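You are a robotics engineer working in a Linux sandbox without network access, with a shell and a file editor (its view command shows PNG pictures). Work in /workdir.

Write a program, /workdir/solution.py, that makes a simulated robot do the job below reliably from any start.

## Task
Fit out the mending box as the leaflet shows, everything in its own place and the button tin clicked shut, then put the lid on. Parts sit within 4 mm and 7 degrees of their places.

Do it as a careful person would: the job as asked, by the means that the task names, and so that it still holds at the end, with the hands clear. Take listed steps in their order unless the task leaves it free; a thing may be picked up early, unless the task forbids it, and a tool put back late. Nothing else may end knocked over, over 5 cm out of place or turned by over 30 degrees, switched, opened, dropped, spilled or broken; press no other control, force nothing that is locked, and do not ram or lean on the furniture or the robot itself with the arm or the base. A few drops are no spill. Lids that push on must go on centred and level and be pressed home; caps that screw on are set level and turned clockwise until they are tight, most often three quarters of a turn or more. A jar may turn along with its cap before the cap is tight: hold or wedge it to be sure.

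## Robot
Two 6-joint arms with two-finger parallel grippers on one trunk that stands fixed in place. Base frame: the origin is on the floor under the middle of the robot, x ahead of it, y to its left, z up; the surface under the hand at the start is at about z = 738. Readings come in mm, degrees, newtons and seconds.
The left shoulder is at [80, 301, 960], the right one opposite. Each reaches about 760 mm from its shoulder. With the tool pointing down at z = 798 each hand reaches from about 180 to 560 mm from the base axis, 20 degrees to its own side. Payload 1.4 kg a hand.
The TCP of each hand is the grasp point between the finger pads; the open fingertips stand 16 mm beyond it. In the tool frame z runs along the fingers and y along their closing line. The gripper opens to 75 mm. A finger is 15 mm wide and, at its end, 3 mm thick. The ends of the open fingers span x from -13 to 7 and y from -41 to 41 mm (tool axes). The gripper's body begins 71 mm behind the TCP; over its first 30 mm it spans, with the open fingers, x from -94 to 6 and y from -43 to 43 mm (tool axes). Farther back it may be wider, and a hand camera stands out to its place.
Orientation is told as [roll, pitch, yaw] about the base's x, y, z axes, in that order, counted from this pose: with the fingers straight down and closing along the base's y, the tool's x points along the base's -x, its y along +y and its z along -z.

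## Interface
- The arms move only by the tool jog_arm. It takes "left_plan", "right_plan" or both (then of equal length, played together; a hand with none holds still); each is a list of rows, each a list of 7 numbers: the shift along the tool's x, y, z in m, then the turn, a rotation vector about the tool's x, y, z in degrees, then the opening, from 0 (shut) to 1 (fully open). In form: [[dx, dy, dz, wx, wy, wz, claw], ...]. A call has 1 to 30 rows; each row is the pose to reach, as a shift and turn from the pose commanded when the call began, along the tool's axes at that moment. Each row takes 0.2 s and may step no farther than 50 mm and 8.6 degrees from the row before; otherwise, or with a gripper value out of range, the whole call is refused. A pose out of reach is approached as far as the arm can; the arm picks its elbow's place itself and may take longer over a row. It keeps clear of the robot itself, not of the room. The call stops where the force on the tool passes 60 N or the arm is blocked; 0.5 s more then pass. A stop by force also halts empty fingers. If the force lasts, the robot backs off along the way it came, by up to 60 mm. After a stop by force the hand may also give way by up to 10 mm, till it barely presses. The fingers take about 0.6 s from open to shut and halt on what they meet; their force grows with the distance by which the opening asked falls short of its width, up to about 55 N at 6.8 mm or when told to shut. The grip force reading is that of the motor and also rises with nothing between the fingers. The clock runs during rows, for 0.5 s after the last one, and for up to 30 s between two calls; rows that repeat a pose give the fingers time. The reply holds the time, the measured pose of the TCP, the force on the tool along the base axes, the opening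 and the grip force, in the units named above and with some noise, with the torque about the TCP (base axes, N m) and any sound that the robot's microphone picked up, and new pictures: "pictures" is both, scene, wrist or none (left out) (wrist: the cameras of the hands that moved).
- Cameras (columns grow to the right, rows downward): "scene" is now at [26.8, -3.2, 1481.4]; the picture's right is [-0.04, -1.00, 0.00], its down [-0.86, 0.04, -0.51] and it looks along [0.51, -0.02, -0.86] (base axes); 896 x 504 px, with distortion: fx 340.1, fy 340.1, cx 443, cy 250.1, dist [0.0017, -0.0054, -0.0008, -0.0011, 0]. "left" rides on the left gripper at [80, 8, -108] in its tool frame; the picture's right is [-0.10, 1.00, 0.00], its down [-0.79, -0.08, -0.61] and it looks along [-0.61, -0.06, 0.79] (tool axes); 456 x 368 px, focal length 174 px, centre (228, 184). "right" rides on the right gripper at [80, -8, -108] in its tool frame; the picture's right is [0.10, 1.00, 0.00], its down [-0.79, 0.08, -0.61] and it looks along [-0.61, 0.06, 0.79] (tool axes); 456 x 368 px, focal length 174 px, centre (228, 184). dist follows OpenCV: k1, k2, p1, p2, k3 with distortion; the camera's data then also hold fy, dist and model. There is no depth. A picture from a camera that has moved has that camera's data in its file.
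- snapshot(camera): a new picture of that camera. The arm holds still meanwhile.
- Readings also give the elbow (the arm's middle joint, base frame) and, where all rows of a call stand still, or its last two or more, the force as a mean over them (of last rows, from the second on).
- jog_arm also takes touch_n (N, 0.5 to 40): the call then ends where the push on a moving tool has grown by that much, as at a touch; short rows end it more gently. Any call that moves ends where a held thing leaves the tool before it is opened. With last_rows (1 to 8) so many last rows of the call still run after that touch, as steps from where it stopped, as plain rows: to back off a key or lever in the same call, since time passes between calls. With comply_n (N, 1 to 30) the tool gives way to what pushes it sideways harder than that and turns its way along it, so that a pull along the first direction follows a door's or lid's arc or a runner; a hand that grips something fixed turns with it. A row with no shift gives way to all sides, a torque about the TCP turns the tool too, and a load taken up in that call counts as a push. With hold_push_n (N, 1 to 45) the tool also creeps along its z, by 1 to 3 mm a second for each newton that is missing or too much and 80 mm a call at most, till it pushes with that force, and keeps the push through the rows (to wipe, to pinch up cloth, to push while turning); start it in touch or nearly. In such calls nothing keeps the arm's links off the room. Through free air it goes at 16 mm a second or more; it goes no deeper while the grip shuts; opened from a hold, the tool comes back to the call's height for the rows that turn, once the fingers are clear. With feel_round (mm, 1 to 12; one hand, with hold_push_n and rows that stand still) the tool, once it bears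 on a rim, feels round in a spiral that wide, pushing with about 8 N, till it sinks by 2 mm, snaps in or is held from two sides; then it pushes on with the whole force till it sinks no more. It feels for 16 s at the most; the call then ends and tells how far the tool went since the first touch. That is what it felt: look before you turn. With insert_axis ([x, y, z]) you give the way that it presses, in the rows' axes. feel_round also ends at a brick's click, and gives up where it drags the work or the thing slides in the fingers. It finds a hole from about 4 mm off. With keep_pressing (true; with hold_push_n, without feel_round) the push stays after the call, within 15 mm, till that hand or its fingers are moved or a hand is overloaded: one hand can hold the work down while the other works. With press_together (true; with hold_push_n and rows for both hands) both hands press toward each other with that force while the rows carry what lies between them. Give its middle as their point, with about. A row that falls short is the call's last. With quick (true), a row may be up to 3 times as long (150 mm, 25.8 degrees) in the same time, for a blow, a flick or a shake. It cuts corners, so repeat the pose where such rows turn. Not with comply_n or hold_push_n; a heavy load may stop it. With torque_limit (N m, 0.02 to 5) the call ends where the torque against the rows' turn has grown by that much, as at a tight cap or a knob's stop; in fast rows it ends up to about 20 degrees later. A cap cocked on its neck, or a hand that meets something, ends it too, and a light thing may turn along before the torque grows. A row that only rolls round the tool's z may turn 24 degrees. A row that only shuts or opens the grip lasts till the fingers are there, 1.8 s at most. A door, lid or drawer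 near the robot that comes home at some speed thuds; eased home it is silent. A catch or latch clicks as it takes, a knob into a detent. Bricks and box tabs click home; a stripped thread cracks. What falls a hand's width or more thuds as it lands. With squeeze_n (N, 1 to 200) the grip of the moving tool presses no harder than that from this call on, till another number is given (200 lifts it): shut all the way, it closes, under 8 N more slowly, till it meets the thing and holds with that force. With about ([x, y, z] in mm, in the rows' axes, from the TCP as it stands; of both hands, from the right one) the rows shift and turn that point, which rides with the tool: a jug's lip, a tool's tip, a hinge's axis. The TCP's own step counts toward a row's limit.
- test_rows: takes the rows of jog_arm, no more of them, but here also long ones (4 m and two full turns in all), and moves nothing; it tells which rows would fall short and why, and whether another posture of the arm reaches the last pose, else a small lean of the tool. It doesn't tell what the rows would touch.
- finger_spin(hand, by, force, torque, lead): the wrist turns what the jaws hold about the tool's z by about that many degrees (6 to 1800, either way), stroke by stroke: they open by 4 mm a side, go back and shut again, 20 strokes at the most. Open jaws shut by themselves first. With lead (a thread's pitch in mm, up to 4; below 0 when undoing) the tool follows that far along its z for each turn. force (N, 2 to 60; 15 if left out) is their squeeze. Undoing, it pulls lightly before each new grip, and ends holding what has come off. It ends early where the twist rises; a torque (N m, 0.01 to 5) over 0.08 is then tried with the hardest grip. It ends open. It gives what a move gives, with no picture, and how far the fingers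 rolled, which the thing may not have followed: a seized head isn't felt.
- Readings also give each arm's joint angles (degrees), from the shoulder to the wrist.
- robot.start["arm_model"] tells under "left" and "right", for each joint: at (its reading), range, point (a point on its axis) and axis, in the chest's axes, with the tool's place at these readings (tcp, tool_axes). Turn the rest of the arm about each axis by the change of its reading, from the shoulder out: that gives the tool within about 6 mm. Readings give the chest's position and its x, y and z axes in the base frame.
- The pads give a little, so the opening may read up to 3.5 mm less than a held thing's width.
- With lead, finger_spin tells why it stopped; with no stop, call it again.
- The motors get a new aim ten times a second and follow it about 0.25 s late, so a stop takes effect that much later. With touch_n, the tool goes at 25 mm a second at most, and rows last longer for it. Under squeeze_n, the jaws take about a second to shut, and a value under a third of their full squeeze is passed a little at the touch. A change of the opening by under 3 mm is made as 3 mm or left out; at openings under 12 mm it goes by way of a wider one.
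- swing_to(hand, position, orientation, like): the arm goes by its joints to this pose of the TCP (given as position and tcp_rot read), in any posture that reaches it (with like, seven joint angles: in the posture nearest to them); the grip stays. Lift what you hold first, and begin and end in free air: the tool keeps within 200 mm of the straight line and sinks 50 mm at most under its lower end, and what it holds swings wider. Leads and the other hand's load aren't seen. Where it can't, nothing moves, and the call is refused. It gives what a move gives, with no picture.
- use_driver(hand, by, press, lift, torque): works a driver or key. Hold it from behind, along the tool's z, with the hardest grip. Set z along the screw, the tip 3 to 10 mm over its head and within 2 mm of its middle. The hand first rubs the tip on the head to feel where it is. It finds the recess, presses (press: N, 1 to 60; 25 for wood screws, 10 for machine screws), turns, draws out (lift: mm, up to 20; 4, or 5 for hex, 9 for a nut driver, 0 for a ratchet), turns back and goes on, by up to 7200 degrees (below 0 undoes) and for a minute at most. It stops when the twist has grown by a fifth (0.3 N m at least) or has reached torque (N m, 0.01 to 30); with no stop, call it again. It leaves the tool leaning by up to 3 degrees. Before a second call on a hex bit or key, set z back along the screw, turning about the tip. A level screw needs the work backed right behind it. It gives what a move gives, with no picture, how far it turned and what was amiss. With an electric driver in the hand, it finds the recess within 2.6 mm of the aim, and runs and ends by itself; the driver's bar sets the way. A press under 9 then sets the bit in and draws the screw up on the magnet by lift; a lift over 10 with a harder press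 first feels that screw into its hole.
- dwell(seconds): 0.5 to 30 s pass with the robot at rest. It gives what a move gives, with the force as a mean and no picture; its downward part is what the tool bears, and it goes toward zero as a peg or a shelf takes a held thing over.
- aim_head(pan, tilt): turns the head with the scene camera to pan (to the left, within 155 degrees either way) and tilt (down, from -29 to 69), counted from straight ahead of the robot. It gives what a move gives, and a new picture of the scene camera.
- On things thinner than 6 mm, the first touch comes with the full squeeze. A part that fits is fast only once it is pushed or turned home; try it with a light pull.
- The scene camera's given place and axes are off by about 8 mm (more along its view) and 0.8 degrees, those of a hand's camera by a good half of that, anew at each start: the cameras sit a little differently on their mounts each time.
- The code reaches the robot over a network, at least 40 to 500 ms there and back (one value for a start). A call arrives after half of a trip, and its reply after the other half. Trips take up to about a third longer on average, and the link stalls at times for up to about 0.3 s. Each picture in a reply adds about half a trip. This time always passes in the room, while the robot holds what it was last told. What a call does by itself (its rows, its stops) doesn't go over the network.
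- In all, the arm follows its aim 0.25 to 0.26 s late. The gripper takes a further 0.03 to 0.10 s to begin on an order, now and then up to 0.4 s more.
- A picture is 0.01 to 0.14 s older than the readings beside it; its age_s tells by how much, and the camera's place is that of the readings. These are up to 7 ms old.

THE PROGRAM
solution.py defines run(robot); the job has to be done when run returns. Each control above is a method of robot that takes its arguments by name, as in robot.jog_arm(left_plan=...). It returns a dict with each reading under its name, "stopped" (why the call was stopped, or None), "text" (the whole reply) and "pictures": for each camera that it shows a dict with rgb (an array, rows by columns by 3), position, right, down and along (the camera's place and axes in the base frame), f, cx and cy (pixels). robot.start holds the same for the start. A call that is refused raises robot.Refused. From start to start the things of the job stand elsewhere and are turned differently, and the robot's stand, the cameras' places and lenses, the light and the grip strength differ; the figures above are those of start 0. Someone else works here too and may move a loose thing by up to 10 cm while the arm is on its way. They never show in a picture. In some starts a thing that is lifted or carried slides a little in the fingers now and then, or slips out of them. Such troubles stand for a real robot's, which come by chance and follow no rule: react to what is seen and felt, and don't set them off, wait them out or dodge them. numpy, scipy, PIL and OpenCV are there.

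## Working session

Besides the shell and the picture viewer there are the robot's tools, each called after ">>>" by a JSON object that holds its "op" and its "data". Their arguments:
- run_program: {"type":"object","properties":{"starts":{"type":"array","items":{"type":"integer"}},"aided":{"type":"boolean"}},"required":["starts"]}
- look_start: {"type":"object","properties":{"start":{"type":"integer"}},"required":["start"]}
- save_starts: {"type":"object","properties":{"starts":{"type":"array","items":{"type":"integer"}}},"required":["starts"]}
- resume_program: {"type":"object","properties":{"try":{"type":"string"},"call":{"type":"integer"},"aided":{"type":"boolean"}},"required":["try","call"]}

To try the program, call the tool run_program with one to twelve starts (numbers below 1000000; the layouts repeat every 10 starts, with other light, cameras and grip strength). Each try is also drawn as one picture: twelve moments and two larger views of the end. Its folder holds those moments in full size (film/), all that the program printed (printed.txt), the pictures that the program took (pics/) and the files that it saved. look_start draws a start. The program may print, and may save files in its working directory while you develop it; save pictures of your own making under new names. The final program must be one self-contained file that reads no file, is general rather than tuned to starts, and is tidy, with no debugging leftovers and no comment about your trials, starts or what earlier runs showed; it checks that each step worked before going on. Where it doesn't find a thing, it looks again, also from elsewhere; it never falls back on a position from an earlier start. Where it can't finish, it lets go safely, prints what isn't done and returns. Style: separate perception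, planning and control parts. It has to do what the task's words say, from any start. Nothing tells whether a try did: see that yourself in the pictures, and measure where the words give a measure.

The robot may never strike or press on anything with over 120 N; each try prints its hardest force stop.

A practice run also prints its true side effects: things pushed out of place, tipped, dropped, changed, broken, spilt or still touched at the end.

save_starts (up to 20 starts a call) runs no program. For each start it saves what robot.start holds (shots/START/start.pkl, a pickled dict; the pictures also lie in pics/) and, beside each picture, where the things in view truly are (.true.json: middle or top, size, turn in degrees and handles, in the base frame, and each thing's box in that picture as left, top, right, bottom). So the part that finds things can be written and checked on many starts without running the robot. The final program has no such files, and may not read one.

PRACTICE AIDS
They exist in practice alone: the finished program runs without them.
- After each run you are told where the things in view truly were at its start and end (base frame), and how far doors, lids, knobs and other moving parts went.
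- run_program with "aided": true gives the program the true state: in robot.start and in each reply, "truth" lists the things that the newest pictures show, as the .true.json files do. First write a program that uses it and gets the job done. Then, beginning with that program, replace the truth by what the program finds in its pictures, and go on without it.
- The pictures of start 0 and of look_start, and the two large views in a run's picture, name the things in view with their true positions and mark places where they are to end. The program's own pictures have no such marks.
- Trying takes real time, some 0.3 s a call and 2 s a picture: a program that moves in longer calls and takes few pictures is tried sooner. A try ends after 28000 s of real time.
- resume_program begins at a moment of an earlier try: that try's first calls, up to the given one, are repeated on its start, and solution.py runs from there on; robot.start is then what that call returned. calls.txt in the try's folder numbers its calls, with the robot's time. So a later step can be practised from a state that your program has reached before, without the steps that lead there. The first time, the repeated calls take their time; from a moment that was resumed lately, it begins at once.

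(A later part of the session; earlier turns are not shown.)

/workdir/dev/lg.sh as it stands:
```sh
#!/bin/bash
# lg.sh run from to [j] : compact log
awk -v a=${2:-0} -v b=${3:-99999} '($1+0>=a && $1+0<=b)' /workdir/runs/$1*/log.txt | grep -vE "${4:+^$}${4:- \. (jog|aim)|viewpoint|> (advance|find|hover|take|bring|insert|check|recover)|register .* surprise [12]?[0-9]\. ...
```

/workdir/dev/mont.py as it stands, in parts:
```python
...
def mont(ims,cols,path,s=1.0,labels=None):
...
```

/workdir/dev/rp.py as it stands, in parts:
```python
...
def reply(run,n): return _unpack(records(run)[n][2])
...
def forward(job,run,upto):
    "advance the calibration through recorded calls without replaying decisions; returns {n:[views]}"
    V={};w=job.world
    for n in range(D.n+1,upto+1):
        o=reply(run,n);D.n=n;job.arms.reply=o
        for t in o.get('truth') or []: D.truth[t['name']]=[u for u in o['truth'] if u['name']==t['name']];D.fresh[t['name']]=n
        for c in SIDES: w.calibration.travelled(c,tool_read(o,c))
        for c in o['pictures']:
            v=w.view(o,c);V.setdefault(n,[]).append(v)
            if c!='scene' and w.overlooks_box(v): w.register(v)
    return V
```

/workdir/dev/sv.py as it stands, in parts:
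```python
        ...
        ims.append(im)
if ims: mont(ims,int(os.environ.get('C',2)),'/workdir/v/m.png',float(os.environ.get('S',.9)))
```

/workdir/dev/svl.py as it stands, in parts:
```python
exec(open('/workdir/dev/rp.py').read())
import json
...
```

```bash
cd /workdir && X="path|register|search_for" W=150 dev/lg.sh 020_start10 190 275 | awk '/ATTEMPT/{p=($0~/yellow|white|green/)} p'; X="path|register" W=170 dev/lg.sh 020_start10 197 200 j | grep jog
```

```text
191 ATTEMPT yellow reel 0 real 735 cpu 91
193 review yellow reel True [410.2 274.5 770.6] tilt 0 cert 0.43 terr [-1.8 0.5 2.6]
193 review gold thimble True [353.5 291.4 753.9] tilt 94 cert 0.12 terr [-3.5 -2.6 1.9]
193 review silver thimble True [505.3 257.1 754.5] tilt 94 cert 0.30 terr [115.3 -247.9 8.5]
193 review darning mushroom False [451.7 345.3 775.3] tilt 0 cert 0.39
193 review tape measure False [379.4 315.1 769.4] tilt 90 cert 0.69
193 pick yellow reel cost 2.1 left [411 274 795] tilt 7 width 24 stations 1
195 review yellow reel True [409.9 274.7 770.8] tilt 0 cert 0.50 terr [-2.1 0.7 2.8]
200 lower 9.3
200 MISHAP take the fingers met something
200 ATTEMPT white reel 0 real 760 cpu 95
200 review white reel False [932.7 -8.2 752] tilt 90 cert 0.14 terr [489.7 -282.2 -16]
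202 review white reel False None
214 review white reel True [745.9 -13.4 751.7] tilt 90 cert 0.11 terr [302.9 -287.4 -16.3]
217 review white reel True [734.7 -2.8 756.3] tilt 98 cert 0.12 terr [291.7 -276.8 -11.7]
222 review white reel True [732.6 -0.4 751.8] tilt 90 cert 0.11 terr [289.6 -274.4 -16.2]
225 review white reel True [735.1 -2.2 752.1] tilt 90 cert 0.10 terr [292.1 -276.2 -15.9]
229 review white reel True [464.8 261 757] tilt 90 cert 0.11 terr [21.8 -13 -11]
232 review white reel False None
238 pick white reel cost inf None None width None stations 0
238 MISHAP hover no hand can get it to its place
238 ATTEMPT green reel 0 real 871 cpu 107
240 review green reel True [441 274.8 769.9] tilt 0 cert 0.21 terr [-86 -103.2 1.9]
243 review green reel True [441.1 274.6 770.4] tilt 0 cert 0.15 terr [-85.9 -103.4 2.4]
243 review yellow reel True [410.6 274.6 770.4] tilt 0 cert 0.52 terr [-1.4 0.6 2.4]
243 review silver thimble True [489.7 232 753.9] tilt 94 cert 0.26 terr [99.7 -273 7.9]
243 review button tin True [524.9 314 767.8] tilt 0 cert 0.26
243 review darning mushroom True [455.2 349 775.5] tilt 0 cert 0.44
243 review tape measure True [379 315.7 769.2] tilt 90 cert 0.49
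257 pick green reel cost 4.9 left [437 275 794] tilt 30 width 24 stations 1
259 review green reel True [441.3 274.1 770.2] tilt 0 cert 0.15 terr [-85.7 -103.9 2.2]
261 lower 0.2
262 review green reel False None
262 MISHAP take it is no longer where it was
262 ATTEMPT yellow reel 1.0 real 943 cpu 119
264 review yellow reel True [410.4 274.1 770.5] tilt 0 cert 0.49 terr [-1.6 0.1 2.5]
264 review gold thimble True [356.3 294.1 754.1] tilt 94 cert 0.36 terr [-0.7 0.1 2.1]
264 review darning mushroom True [456.6 347.3 776.1] tilt 0 cert 0.42
264 review tape measure True [379.5 315 768.9] tilt 90 cert 0.75
264 pick yellow reel cost 2.5 left [412 273 794] tilt 15 width 24 stations 1
266 review yellow reel True [410.6 274.2 770.3] tilt 0 cert 0.52 terr [-1.4 0.2 2.3]
271 lower 10.5
271 MISHAP take the fingers met something
271 ATTEMPT white reel 1.0 real 966 cpu 122
271 review white reel False [931.9 -8.1 752] tilt 90 cert 0.14 terr [488.9 -282.1 -16]
271 review white reel False [931.9 -8.1 752] tilt 90 cert 0.14 terr [488.9 -282.1 -16]
271 review white reel False [931.9 -8.1 752] tilt 90 cert 0.14 terr [488.9 -282.1 -16]
275 review white reel False None
197  jog l 8 {'touch_n': 5} [412.5, 273.3, 804.6] F [0.1, -0.5, -0.6] w 44.9 stopped in row 8 (left hand): touch
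198  jog l 3 {'touch_n': 5} [412.6, 272.9, 803.0] F [0.1, 0.3, 0.0] w 44.9 stopped in row 3 (left hand): touch
199  jog l 3 {'touch_n': 5} [412.1, 273.3, 802.4] F [-0.2, -0.7, 1.3] w 44.9 stopped in row 3 (left hand): touch
200  jog l 2 {'touch_n': 5} [409.6, 274.7, 802.6] F [-0.8, -0.9, 0.1] w 44.9 stopped in row 2 (left hand): touch
```

```bash
cd /workdir && cat > dev/pic.py <<'E'
"python dev/pic.py run cols scale n[:cam] ..."
exec(open('/workdir/dev/rp.py').read())
ims,L=[],[]
for a in sys.argv[4:]:
    n,*c=a.split(':')
    for k,p in reply(sys.argv[1],int(n))['pictures'].items():
        if not c or k[0]==c[0]: ims.append(np.uint8(np.clip(p['rgb']*1.2,0,255)));L.append(f'{n} {k}')
mont(ims,int(sys.argv[2]),'/workdir/v/m.png',float(sys.argv[3]),L)
E
python dev/pic.py 020_start10 3 1.15 193 195 214 229 240 243
```

```text
(no output)
```

View /workdir/v/m.png

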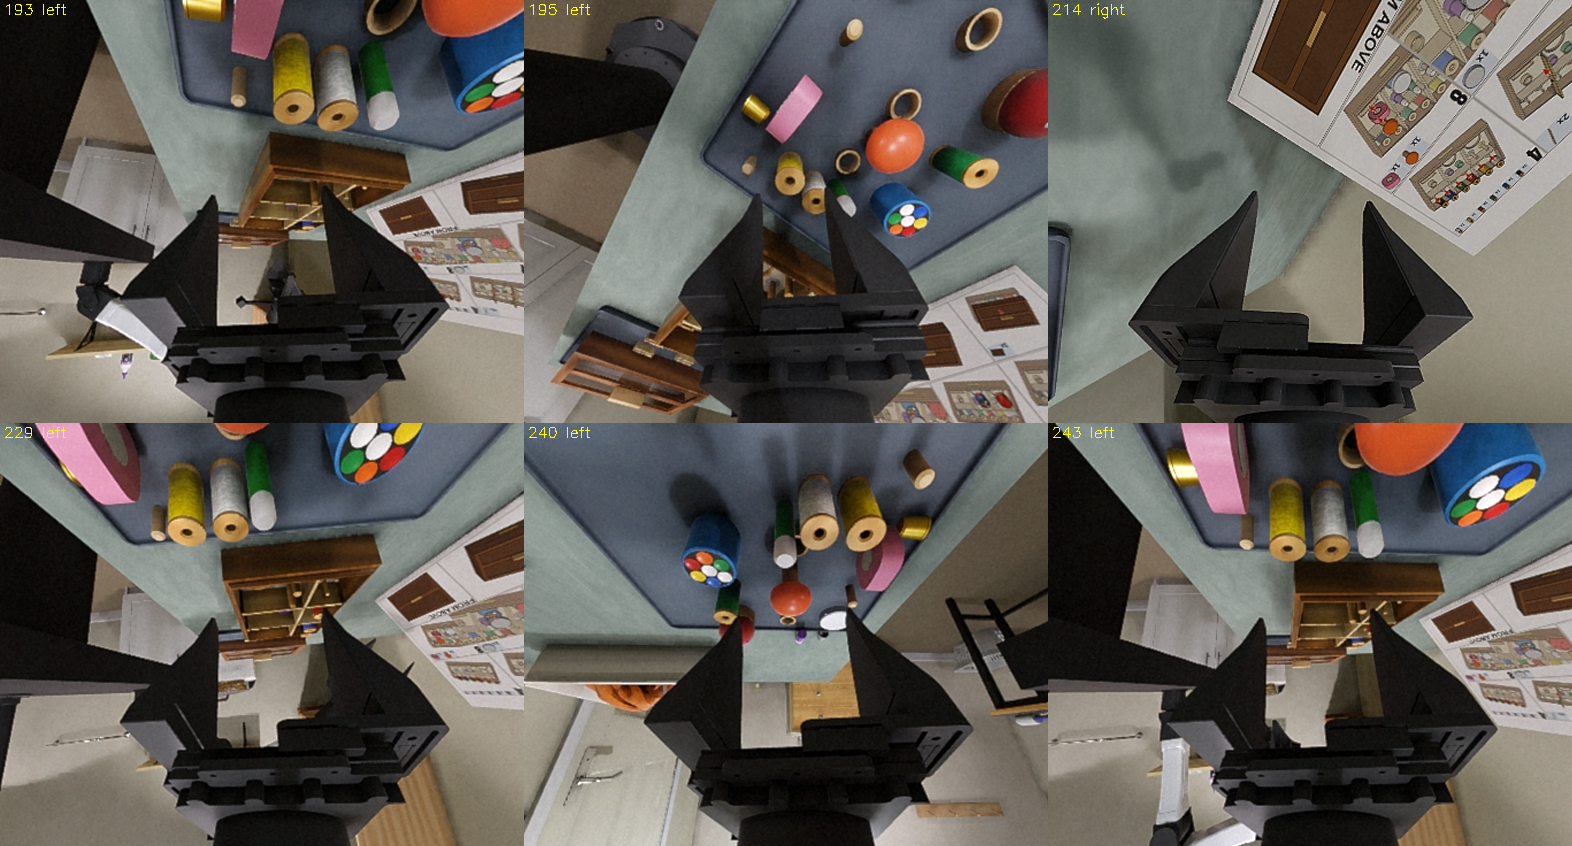

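```bash
cd /workdir && X="path|register|search_for|review (tape|darn|pin|tin|button|purple|gold)" W=130 dev/lg.sh 020_start12 170 345 | awk '/ATTEMPT/{p=($0~/red|white/)} p' | grep -v "in_hand\|seen_thr"; X="path|register" W=170 dev/lg.sh 020_start12 181 184 j | grep jog;  X="path|register" W=170 dev/lg.sh 020_start12 215 217 j | grep jog; X="path|register|search_for" W=130 dev/lg.sh 020_start12 490 502; python dev/pic.py 020_start12 3 1.15 180 213 252 291 502
```

```text
178 ATTEMPT red reel 0 real 684 cpu 96
180 review red reel True [768.3 350.2 765.6] tilt 0 cert 0.55 terr [4.3 0.2 1.6]
180 pick red reel cost 10.2 left [759 354 787] tilt 60 width 24 stations 1
182 review red reel True [767 350.8 767.2] tilt 0 cert 0.60 terr [3 0.8 3.2]
184 lower 4.0
184 MISHAP take the fingers met something
208 ATTEMPT white reel 0 real 773 cpu 104
210 review white reel True [585.4 304.5 758.4] tilt 90 cert 0.60 terr [2.4 0.5 1.4]
212 review white reel True [586.9 305.1 759.5] tilt 90 cert 0.57 terr [3.9 1.1 2.5]
212 review green needle case True [588.9 365.1 776.5] tilt 0 cert 0.43 terr [3.9 2.1 1.5]
212 pick white reel cost 13.2 left [586 289 768] tilt 0 width 24 stations 36
215 review white reel True [584.8 305.1 759.3] tilt 90 cert 0.61 terr [1.8 1.1 2.3]
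217 lower 39.4
217 MISHAP take the fingers met something
221 ATTEMPT red reel 1.0 real 809 cpu 111
223 review red reel True [767.2 349.9 765.7] tilt 0 cert 0.60 terr [3.2 -0.1 1.7]
223 pick red reel cost 10.3 left [761 353 786] tilt 60 width 24 stations 1
225 review red reel True [767.9 349.5 767.5] tilt 0 cert 0.61 terr [3.9 -0.5 3.5]
227 lower 1.4
228 review red reel True [767.7 350.1 767.5] tilt 0 cert 0.33 terr [3.7 0.1 3.5]
229 lower 0.0
231 put cost 5.1 [583 48 795] tilt 60 onward 0.0 tilt 0
243 lower 3.3
246 check_seat red reel True off [-0.3 0.2 0.3 0.3 -0.4 -0] [582.2 42.5 774.5] tilt 0 cert 0.33 terr [1.2 0.5 1.5]
246 ATTEMPT white reel 1.0 real 887 cpu 115
248 review white reel True [584.9 305.2 758.9] tilt 90 cert 0.73 terr [1.9 1.2 1.9]
250 review white reel True [586.7 306.5 759] tilt 90 cert 0.43 terr [3.7 2.5 2]
250 review green needle case True [589.2 366.3 776.3] tilt 0 cert 0.43 terr [4.2 3.3 1.3]
250 pick white reel cost 13.2 left [586 291 767] tilt 0 width 24 stations 36
253 review white reel True [584.6 304.9 759.4] tilt 90 cert 0.56 terr [1.6 0.9 2.4]
256 lower 41.4
256 MISHAP take the fingers met something
284 ATTEMPT white reel 2.0 real 989 cpu 124
286 review white reel True [585.9 305.2 759.2] tilt 90 cert 0.49 terr [2.9 1.2 2.2]
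289 review white reel True [585.3 305.2 758.6] tilt 90 cert 0.50 terr [2.3 1.2 1.6]
289 review green needle case True [587.1 363.9 776] tilt 0 cert 0.48 terr [2.1 0.9 1]
289 pick white reel cost 13.5 left [587 321 767] tilt 0 width 24 stations 36
291 review white reel True [584.4 305.7 758.8] tilt 90 cert 0.56 terr [1.4 1.7 1.8]
295 lower 24.0
295 MISHAP take the fingers met something
295 ATTEMPT white reel 3.0 real 1018 cpu 129
297 review white reel True [584.8 305.1 758.5] tilt 90 cert 0.62 terr [1.8 1.1 1.5]
299 review white reel True [586.2 305.4 759.2] tilt 90 cert 0.43 terr [3.2 1.4 2.2]
299 review green needle case True [588.4 365 776.8] tilt 0 cert 0.46 terr [3.4 2 1.8]
308 pick white reel cost 17.3 left [588 323 771] tilt 7 width 24 stations 36
311 review white reel True [585.1 304.9 758.5] tilt 90 cert 0.53 terr [2.1 0.9 1.5]
313 lower 0.4
314 review white reel True [584.6 306.5 758.6] tilt 90 cert 0.31 terr [1.6 2.5 1.6]
315 lower 0.1
317 put cost 13.1 [377 62 765] tilt 8 onward 12.6 tilt 90
320 > set_down
324 lower 3.2
326 ATTEMPT white reel 3.25 real 1107 cpu 137
328 review white reel True [387 71.9 752.1] tilt 90 cert 0.69 terr [2 -1.1 0.1]
330 review white reel True [386.2 72.7 753] tilt 90 cert 0.70 terr [1.2 -0.3 1]
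330 pick white reel cost 7.6 left [370 56 762] tilt 38 width 24 stations 1
334 review white reel True [386 72.8 753] tilt 90 cert 0.76 terr [1 -0.2 1]
336 lower -0.0
337 review white reel True [385.7 72.8 752.9] tilt 90 cert 0.71 terr [0.7 -0.2 0.9]
338 lower -1.2
340 put cost 4.1 [581 126 798] tilt 52 onward 0.0 tilt 0
181  jog l 14 [755.1, 352.8, 833.1] F [2.8, 0.2, -1.0] w 44.0 
182  jog l 1 {'pictures': 'wrist'} [754.7, 352.5, 831.6] F [0.9, -0.2, -0.4] w 44.0 
183  jog l 1 [756.5, 352.0, 825.8] F [2.7, 0.5, 0.3] w 44.0 
184  jog l 7 {'touch_n': 5} [758.9, 351.5, 792.4] F [-0.1, 0.2, 0.2] w 44.0 
215  jog l 1 {'pictures': 'wrist'} [580.4, 286.9, 814.0] F [2.8, -0.5, -0.8] w 43.8 
216  jog l 1 [579.9, 287.9, 806.3] F [3.0, -0.2, -0.8] w 43.8 
217  jog l 8 {'touch_n': 5} [580.4, 288.4, 806.6] F [-2.5, 0.2, -0.9] w 43.8 stopped in row 2 (left hand): touch
497 review silver thimble False None
500 pick silver thimble cost 16.3 left [407 386 766] tilt 4 width 17 stations 71
502 review silver thimble True [401.9 384.7 755.6] tilt 94 cert 0.26 terr [1.9 0.7 2.6]
502 pick silver thimble cost inf None None width None stations 0
502 MISHAP hover no hand can get it to its place
502 ATTEMPT silver thimble 1.0 real 1605 cpu 179
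502 END ['silver thimble', 'button tin', 'pin cushion', 'tin lid', 'darning mushroom', 'tape measure', 'box lid'] real 1605 cpu 17
```

```bash
cd /workdir && wc -l src/*.py && ls dev && cp -r src /tmp/src_bak5 && free -m
```

```text
   338 src/a_geometry.py
   300 src/b_models.py
   201 src/c_vision.py
   222 src/c_vision2.py
   146 src/d_calibration.py
   412 src/e_world.py
   288 src/f_planning.py
   489 src/g_control.py
  2396 total
arm.pkl
armfit.py
armfit2.py
armfit3.py
ba0.py
box.pkl
boxfit.py
build.py
cal1.pkl
cal1.py
cal2.py
cal3.py
cal4.pkl
cal4.py
cal5.py
cal6.py
dbg.py
det1.py
det1_0.pkl
det1_1.pkl
det1_2.pkl
det1_3.pkl
det1_4.pkl
det1_5.pkl
det1_6.pkl
det1_7.pkl
det1_8.pkl
det1_9.pkl
det2.py
det3.py
det4.py
det4s.py
dv.py
ed.py
ex1.py
ex2.py
ex3.py
ex5.py
ex6.py
ex7.py
fit2.pkl
fit2.py
fit3.py
fit4.py
hand1.pkl
hand1.py
hand2.py
hand3.py
hand4.py
hand5.py
hooks.py
ins.py
kin0.py
lg.sh
mis.sh
mont.py
ovm.py
paint.pkl
paint.py
paint2.py
par.json
pic.py
rp.py
shapes.py
stat.py
sv.py
svl.py
t1.py
w0.pkl
w1.pkl
w2.pkl
w3.pkl
w4.pkl
w5.pkl
w6.pkl
w7.pkl
w8.pkl
w9.pkl
wrap.py
               total        used        free      shared  buff/cache   available
Mem:            3984         363        3218          13         630        3621
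Swap:              0           0           0
```

```bash
cd /workdir && cat src/g_control.py
```

```text
# ======================================================================================
# Control
# ======================================================================================

HOVER = 7.0
TAPS = np.vstack([np.zeros((2, 3)), 1.6 * ring(3), -2.6 * ring(3)])


class Mishap(Exception):
    """A step has not gone as planned."""


class Load:
    """A part in a hand; grip is the tool's pose in the part's frame and width the opening that it takes."""

    def __init__(self, side, part, grip, width):
        self.side, self.part, self.grip, self.width = side, part, grip, width


class Arms:
    """Moves the hands to true poses and takes their pictures."""

    def __init__(self, robot, world, planner):
        self.robot, self.world, self.planner, self.reply = robot, world, planner, robot.start
        self.commanded = {side: tool_read(robot.start, side) for side in SIDES}
        self.opening = dict.fromkeys(SIDES, FULL_OPENING)
        self.load, self.clicked = None, False

    def tool(self, side):
        return self.world.calibration.true_tool(side, tool_read(self.reply, side))

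    def tools(self):
        return {side: self.tool(side) for side in SIDES}

    def width(self, side):
        return self.reply[side + "_grip_width"]

    def jog(self, plans, **options):
        """Plays rows through the readings given for each hand; returns whether the call ended early."""
        for side, readings in plans.items():
            steps = [difference(inverse(self.commanded[side]) @ T, np.eye(4)) for T in readings]
            options[side + "_plan"] = [np.r_[step[:3] / 1000, step[3:], self.opening[side] / FULL_OPENING].tolist() for step in steps]
        self.reply = self.robot.jog_arm(**options)
        self.clicked |= any(sound in self.reply["text"] for sound in ("click", "snap"))
        ended = bool(self.reply["stopped"]) or "out of reach" in self.reply["text"] or "hold_push_n" in options
        for side, readings in plans.items():
            read = tool_read(self.reply, side)
            for T in (readings[:1] if ended else readings) + [read]:
                self.world.calibration.travelled(side, T)
            if "row's line" in self.reply["text"]:
                way, gone = (difference(T, self.commanded[side])[:3] for T in (readings[-1], read))
                read = between(self.commanded[side], readings[-1], np.clip(gone @ way / max(way @ way, 1e-6), 0, 1))
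            self.commanded[side] = read if ended else readings[-1]
        self.mind_load()
        return ended

    def mind_load(self):
        load = self.load
        if load:
            load.part.T = self.tool(load.side) @ inverse(load.grip)
            if self.width(load.side) < 0.4 * load.width:
                load.part.forget()
                self.load = None
                raise Mishap("it slipped out of the fingers")

    def follow(self, side, tools, step=30.0, **options):
        """Moves through true poses in rows of at most so many mm; returns whether it was stopped."""
        ahead = [reachable(side, self.world.calibration.reading_for(side, tool)) for tool in tools]
        while ahead:
            readings = []
            for last, T in zip([self.commanded[side]] + ahead, ahead):
                rows = int(np.ceil((np.linalg.norm(difference(T, last).reshape(2, 3), axis=1) / (step, 6.5)).max()))
                readings += [between(last, T, (k + 1) / rows) for k in range(rows)]
            if readings and self.jog({side: readings[:24]}, **options):
                return True
            ahead = readings[24:]
        return False

    def slide(self, side, tool, step=12.0, **options):
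        return self.follow(side, [tool], step, **options)

    def lower(self, side, tool, force):
        """Moves down to a pose until something resists; returns how far above the pose it has ended."""
        height = self.tool(side)[2, 3]
        while self.slide(side, tool, 5.0, touch_n=force) and self.tool(side)[2, 3] < height - 0.8:
            height = self.tool(side)[2, 3]
        return self.tool(side)[2, 3] - tool[2, 3]

    def points(self, side):
        """Points on a hand and on what it holds, in the tool's frame."""
        points = hand_points(round(max(self.width(side), self.opening[side])))
        if self.load and self.load.side == side:
            points = np.vstack([points, self.load.part.at(inverse(self.load.grip)).outward(self.load.part.corners)])
        return points

    def lift_load(self):
        """Raises the held part above all things, and round the platform's edge."""
        side, height = self.load.side, max(self.world.table + CEILING - self.load.part.foot, 10)
        self.follow(side, [off_platform(raised(self.tool(side), rise), self.points(side)) for rise in np.arange(9, height + 9, 9)])

    def travel(self, side, goal):
        """Goes over the things to a pose, after taking the other arm out of the way if need be."""
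        points = self.points(side)
        poses, room = self.planner.path(side, self.tools(), goal, points)
        for azimuth in (0, 60):
            if room <= 18 and not (self.load and self.load.side != side):
                self.draw_in(other(side), azimuth)
                poses, room = self.planner.path(side, self.tools(), goal, points)
        if room < 0:
            raise Mishap("there is no clear way for the hand")
        if self.follow(side, poses[1:]):
            raise Mishap("the arm met something on its way")

    def draw_in(self, side, azimuth):
        """Takes a hand high and near its shoulder, and at least so many degrees round to its own side."""
        joints, outward = joints_for(side, self.tool(side)), OUTWARD[side]
        for goal in drawn_in(side, joints[0], joints[5]), drawn_in(side, outward * max(outward * joints[0], azimuth), joints[5] / 2):
            self.follow(side, self.planner.path(side, self.tools(), goal, self.points(side))[0][1:], 45.0)

    def set_fingers(self, side, opening, squeeze=200):
        self.opening[side] = min(opening, FULL_OPENING)
        self.jog({side: [self.commanded[side]]}, squeeze_n=squeeze)

    def look(self, *sides):
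        """Views of the hands' cameras, taken at one moment; the pause also shows where the hands come to rest."""
        self.jog({side: [self.commanded[side]] for side in sides}, pictures="wrist")
        for side in sides:
            self.commanded[side] = between(self.commanded[side], tool_read(self.reply, side), 0.4)
        return [self.world.view(self.reply, side) for side in sides]

    def overview(self):
        """Views of the whole table from the head, with the arms out of the way."""
        for side in SIDES:
            self.draw_in(side, 88)
        return [self.world.view(self.robot.aim_head(pan=pan, tilt=56), "scene") for pan in (30, -15)]


class Job:
    """Puts the parts in, step by step, and sees to it that each has got to its place."""

    TRIES = 7

    def __init__(self, robot):
        self.world = World(robot.start)
        self.planner = Planner(self.world)
        self.arms = Arms(robot, self.world, self.planner)
        self.misfits = 0

    # ---- looking

    def look(self, *sides):
        """Views of the hands' cameras, set right by the box where they show it."""
        world, views = self.world, self.arms.look(*sides)
        for view in views:
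            if world.overlooks_box(view):
                self.misfits = 0 if world.take_bearing(view) else self.misfits + 1
        if self.misfits >= 3:
            self.misfits = 0
            world.find_box_again(self.arms.overview())
            raise Mishap("the box was not where it had been")
        return [world.place_camera(view) for view in views]

    def go_to_see(self, body, sides=SIDES, eyes=(), margin=18.0, busy=()):
        """Takes the better placed of some hands to where it sees a body; returns that hand, or None."""
        tools = self.arms.tools()
        _, tool, side = min(((*self.planner.viewpoint(side, tools, body, eyes, margin, busy), side) for side in sides), key=lambda o: o[0])
        if tool is None:
            return None
        self.arms.opening[side] = FULL_OPENING
        self.arms.travel(side, tool)
        return side

    def view_of(self, body, views=(), sides=SIDES):
        """A list with one more view of a body, unless no hand can get to see it."""
        side = self.go_to_see(body, sides, [view.eye for view in views])
        return [*views, *(self.look(side) if side else ())]

    def get_bearings(self):
        """Finds the box, learns the errors of arms and cameras from views of it, and then finds all else."""
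        world, overview = self.world, self.arms.overview()
        if not world.find_box(overview):
            raise Mishap("the box was not found")
        world.balance_colours(overview)
        world.survey(overview)
        for side in SIDES[::-1]:
            views = []
            while len(views) < 7 and self.go_to_see(world.box, [side], [view.eye for view in views], 45 if len(views) < 3 else 20):
                views += self.arms.look(side)
                if len(views) == 3:
                    world.calibration.mount_camera(side, views)
                for view in views if len(views) >= 3 else ():
                    view.registered or world.register(view, 7, 100)
            if sum(view.registered for view in views) < 3:
                raise Mishap(f"the {side} hand's camera does not make out the box")
            world.balance_colours([world.place_camera(view) for view in views])
        world.calibration.fix_frame()
        world.survey(overview)
        self.search_overview(overview)

    def search_overview(self, overview):
        for view in overview:
            self.world.search_for([part for part in self.world.parts if part.certainty < SURE and not part.seated], [view])

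    def examine(self, part, side=None):
        """Looks closely at a loose part and its neighbours; returns the views, or none if the part is not there."""
        world, views = self.world, []
        sides = [side or min(SIDES, key=lambda s: length(part.centre - SHOULDERS[s]))]
        for count in range(4):
            views = self.view_of(part, views, sides)
            found = world.review(part, views)
            if part.T is None:
                return []
            plain = part.certainty > SURE and abs(part.T[2, 2]) > 0.99
            if found and (abs(world.notch_side(part, views)) > 0.6 if part.notch else plain or count > 0):
                break
        for neighbour in world.neighbours(part):
            if not neighbour.seated and length(neighbour.centre - part.centre) < part.reach + neighbour.reach + 45:
                world.review(neighbour, views)
        if part.notch and world.notch_side(part, views) < 0:
            part.T = part.T @ spin(180)
        return views

    def search(self, part, place):
        """Looks for the missing parts with a hand over a place, or with the head if there is no place."""
        world = self.world
        if place is None:
            return self.search_overview(self.arms.overview())
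        for view in self.view_of(part.at(part.standing(np.eye(4), (*place[:2], world.ground(place))))):
            world.search_for([missing for missing in world.parts if missing.T is None], [view])

    def find(self, part):
        """Views that show a part where it now is. The longer it has to be searched for, the less is asked of a match."""
        places = [part.last_seen] * (part.last_seen is not None) + [None, *self.world.lookouts(), None]
        credit, part.examined = 0.0, []
        for count in range(len(places) + 1):
            if part.T is not None:
                guess, views = part.centre, self.examine(part)
                part.examined.append(part.centre if views else guess)
                doubts = sum(length(part.examined[-1] - letdown) < 20 for letdown in part.letdowns)
                if views and part.certainty * 0.75 ** doubts > credit:
                    credit, match = part.certainty * 0.75 ** doubts, (part.T, part.certainty, views)
            if credit > 0.8 * SURE * max(1 - count / 12, 0) or count == len(places):
                break
            part.forget()
            self.search(part, places[count])
        part.examined = []
        if not credit:
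            raise Mishap("it was not found")
        part.T, part.certainty, views = match
        return views

    # ---- handling

    def hover(self, part, aside, views):
        """Plans a grip and takes a hand over it, again if the view from there shows that the plan does not hold."""
        world, arms, planner = self.world, self.arms, self.planner
        for _ in range(3):
            cost, side, tool, width, stations = planner.pick(part, aside)
            if not np.isfinite(cost):
                raise Mishap("no hand can get it to its place")
            planned, risk = part.T, planner.risk(part, tool, width)
            arms.opening[side] = planner.opening_for(part, tool, width)
            arms.travel(side, raised(tool, max(45, part.outward(part.corners)[:, 2].max() + 40 - tool[2, 3])))
            if not world.review(part, views[-2:] + self.look(side)):
                raise Mishap("it is no longer where it was")
            tool = part.likest(part.T, planned) @ inverse(planned) @ tool
            shift, turn = part.gap(part.T, planned)
            if shift < 8 and turn < 20 and planner.risk(part, tool, width) < 1.5 * risk + 3:
                return side, tool, width, stations
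        raise Mishap("it keeps moving")

    def take(self, part, side, tool, width, views):
        """Picks a part up with a planned grip, which is aimed anew once the fingers are round it."""
        world, arms = self.world, self.arms
        planned, grip = part.T, inverse(part.T) @ tool
        leeway = max(14 - min(length(point - grip[:3, 3]) for point, _, _ in part.pinches), 4)
        arms.slide(side, raised(tool, arms.tool(side)[2, 3] - tool[2, 3] - 8))
        short = arms.lower(side, tool, 5)
        if short > leeway:
            raise Mishap("the fingers met something")
        world.review(part, views[-1:] + self.look(side))
        if part.T is None or part.gap(part.T, planned)[0] > 8 or part.gap(part.T, planned)[1] > 20:
            raise Mishap("it is no longer where it was")
        tool = raised(part.likest(part.T, planned) @ grip, (short + 1) * (short > 2))
        arms.lower(side, tool, 5)
        arms.set_fingers(side, 0, part.squeeze)
        if not width - 4.5 < arms.width(side) < width + 3 or arms.width(side) < 0.4:
            arms.set_fingers(side, arms.width(side) + PLAY + width * (arms.width(side) < width))
            raise Mishap("the fingers did not close on it as they should")
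        arms.load = Load(side, part, inverse(part.likest(part.T, planned)) @ arms.tool(side), arms.width(side))
        part.seated, part.origin, part.letdowns, arms.clicked = False, part.T, [], False
        arms.lift_load()

    def sight_load(self, watcher):
        """Finds how the held part sits in the fingers; returns by how many mm that differs from what was thought."""
        load = self.arms.load
        views = self.look(*filter(None, (watcher, load.side)))
        self.arms.mind_load()
        body = self.world.in_hand(load.part, self.arms.tool(load.side), views) or load.part
        shift, turn = load.part.gap(body.T, load.part.T)
        load.part.T, load.grip = body.T, inverse(body.T) @ self.arms.tool(load.side)
        return shift + np.radians(turn) * body.reach

    def watcher_for(self, station, *others):
        """Takes the free hand to where it sees the mouth of a holder differently from the carrying hand and others."""
        arms, load = self.arms, self.arms.load
        eyes = [carry(arms.tool(side), self.world.calibration.mounts[side][:3, 3]) for side in (load.side, *filter(None, others))]
        busy = [arms.tool(load.side), self.aim(station.T, station.mouth + HOVER), self.aim(station.T, station.mouth / 2)]
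        return self.go_to_see(load.part.at(raised(station.T, station.mouth + HOVER)), [other(load.side)], eyes, busy=busy)

    def bring(self, stations):
        """Carries the held part over the best of some stations; returns that one and the hand that watches."""
        arms, load, watcher = self.arms, self.arms.load, None
        for _ in range(3):
            cost, station, tool = self.planner.put(load.part, load.side, load.grip, load.width, stations)
            if cost > 6 * REGRIP and len(stations) == 1:
                stations = stations + self.planner.stopovers(load.part, stations[0])
                cost, station, tool = self.planner.put(load.part, load.side, load.grip, load.width, stations)
            if tool is None:
                raise Mishap("it cannot be put down as it is held")
            arms.travel(load.side, raised(tool, max(self.world.table + CEILING - load.part.at(station.T).foot, station.mouth + 15)))
            watcher = self.watcher_for(station) if station.mouth else None
            if self.sight_load(watcher) < 8:
                break
        return station, watcher

    def aim(self, target, height):
        """The pose of the tool that has the held part so high over a target."""
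        load = self.arms.load
        return raised(load.part.likest(target, load.part.T), height) @ load.grip

    def insert(self, station, watcher):
        """Lines the held part up over its holder and lowers it in; while it meets the rim, it tries a little to the side."""
        world, arms, side = self.world, self.arms, self.arms.load.side
        seat = inverse(world.box.T) @ station.T if station.onward else arms.load.part.seat
        for attempt, offset in enumerate(TAPS):
            if attempt == 3:
                watcher = self.watcher_for(station, watcher) or watcher
            for _ in range(3):
                arms.slide(side, self.aim(world.box.T @ seat, station.mouth + HOVER))
                if self.sight_load(watcher) < 2:
                    break
            target = moved(world.box.T @ seat, offset)
            arms.slide(side, self.aim(target, station.mouth + 4))
            short = arms.lower(side, self.aim(target, -4), 4) - 4
            if arms.load.part.lid and short < 7:
                return
            if 2.5 < short < station.mouth - 5:
                short = arms.lower(side, raised(arms.tool(side), -short - 8), 10) - 8
            if short < 3.5:
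                return
            world.calibration.box_may_have_moved(0.3)
            arms.slide(side, raised(arms.tool(side), max(station.mouth - short, 0) + HOVER))
        raise Mishap("it does not go into its holder")

    def let_go(self):
        """Opens the fingers a little and lifts them clear."""
        arms, load = self.arms, self.arms.load
        arms.load = None
        arms.set_fingers(load.side, load.width + 0.7 * PLAY)
        arms.slide(load.side, raised(arms.tool(load.side), 55), 8.0)

    def set_down(self, target):
        self.arms.slide(self.arms.load.side, self.aim(target, 12))
        self.arms.lower(self.arms.load.side, self.aim(target, -4), 2)
        self.let_go()

    def press_home(self, part):
        """Presses on the middle of a lid, harder and harder until it clicks."""
        arms = self.arms
        side, tool = self.planner.press(part)
        if tool is None:
            raise Mishap("no hand can press on it")
        arms.opening[side] = 0
        arms.travel(side, raised(tool, 15))
        for force in (30, 45):
            if not arms.clicked:
                arms.lower(side, raised(tool, -8), 4)
                arms.jog({side: [arms.commanded[side]] * 15}, hold_push_n=force, insert_axis=(-tool[2, :3]).tolist())
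                arms.jog({side: [arms.commanded[side]] * 10}, hold_push_n=1, insert_axis=(-tool[2, :3]).tolist())
                arms.slide(side, raised(tool, 5))
        arms.slide(side, raised(tool, 50))
        if part.clicks and not arms.clicked:
            raise Mishap("it did not click")

    def check(self, part, views=()):
        """Whether a part is seen in its place; it is looked at from more sides before it counts as out of it."""
        for _ in range(3):
            if views and self.world.check_seat(part, views[-2:]):
                return True
            views = self.view_of(part.at(self.world.seat(part)), views)
        return bool(views) and self.world.check_seat(part, views[-2:])

    def advance(self, part, aside=False):
        """Takes a part up once and puts it into its seat or, failing that, where it is better placed for it."""
        if part is self.world.parts[-1] and not self.inspect():
            raise Mishap("the box is not ready for it")
        views = self.find(part)
        if self.world.at_seat(part) and not part.clicks:
            part.seated = True
            return
        culprit = None if aside else self.planner.hindrance(part)
        if culprit:
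            self.advance(culprit, True)
            return
        part.letdowns.append(part.centre)
        side, tool, width, stations = self.hover(part, aside, views)
        self.take(part, side, tool, width, views)
        station, watcher = self.bring(stations)
        if not station.mouth:
            self.set_down(station.T)
            return
        self.insert(station, watcher)
        self.let_go()
        self.world.calibration.box_may_have_moved(0.3)
        if not station.onward:
            if part.lid:
                self.press_home(part)
            if not self.check(part, self.look(*filter(None, (watcher, side)))):
                raise Mishap("it does not sit in its place")

    def recover(self):
        """Puts down what is held: on a free spot or, failing that, on whatever is under it."""
        arms = self.arms
        for _ in range(2):
            with contextlib.suppress(Mishap):
                if arms.load:
                    arms.lift_load()
                    self.set_down(self.bring(self.planner.dumps(arms.load.part))[0].T)
        with contextlib.suppress(Mishap):
            if load := arms.load:
                arms.lower(load.side, raised(arms.tool(load.side), self.world.table - load.part.foot), 3)
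                self.let_go()

    # ---- the job as a whole

    def attempt(self, part):
        part.failures += 0.25
        try:
            self.advance(part)
        except Mishap as mishap:
            part.failures, part.trouble = part.failures + 0.75, str(mishap)
            self.recover()

    def urgency(self, part):
        """Within a step, parts that are easy to get at come first, and of those the ones with the longest way."""
        if part.T is None:
            return int(part.failures), True, 0.0
        return int(part.failures), self.planner.difficulty(part) > 3 * REGRIP, -length(self.world.seat(part)[:3, 3] - part.centre)

    def next_part(self):
        """The part to go on with, if any; a lid waits until all before it is in."""
        complete = True
        for step in self.world.steps:
            pending = [part for part in step if not part.seated and part.failures < self.TRIES and (complete or not part.lid)]
            if pending:
                return min(pending, key=self.urgency)
            complete &= all(part.seated for part in step)
        return None

    def inspect(self):
        """Whether all parts are still seen in their places, before the box is closed."""
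        views = self.view_of(self.world.box, self.view_of(self.world.box))
        return all([self.check(part, views) for part in self.world.parts[:-1] if part.paint != "tin"])

    def fit_out(self):
        while part := self.next_part():
            self.attempt(part)

    def finish(self):
        """Takes the hands clear, and tells what is not done."""
        self.recover()
        for side in SIDES:
            self.arms.draw_in(side, 30)
        for part in self.world.parts:
            if not part.seated:
                print(f"Not done: the {part.name} is not in its place ({part.trouble}).")


def run(robot):
    job = Job(robot)
    try:
        job.get_bearings()
        job.fit_out()
    except (Mishap, robot.Refused) as trouble:
        print(f"Not done: the mending box is not fitted out ({trouble}).")
    job.finish()
```

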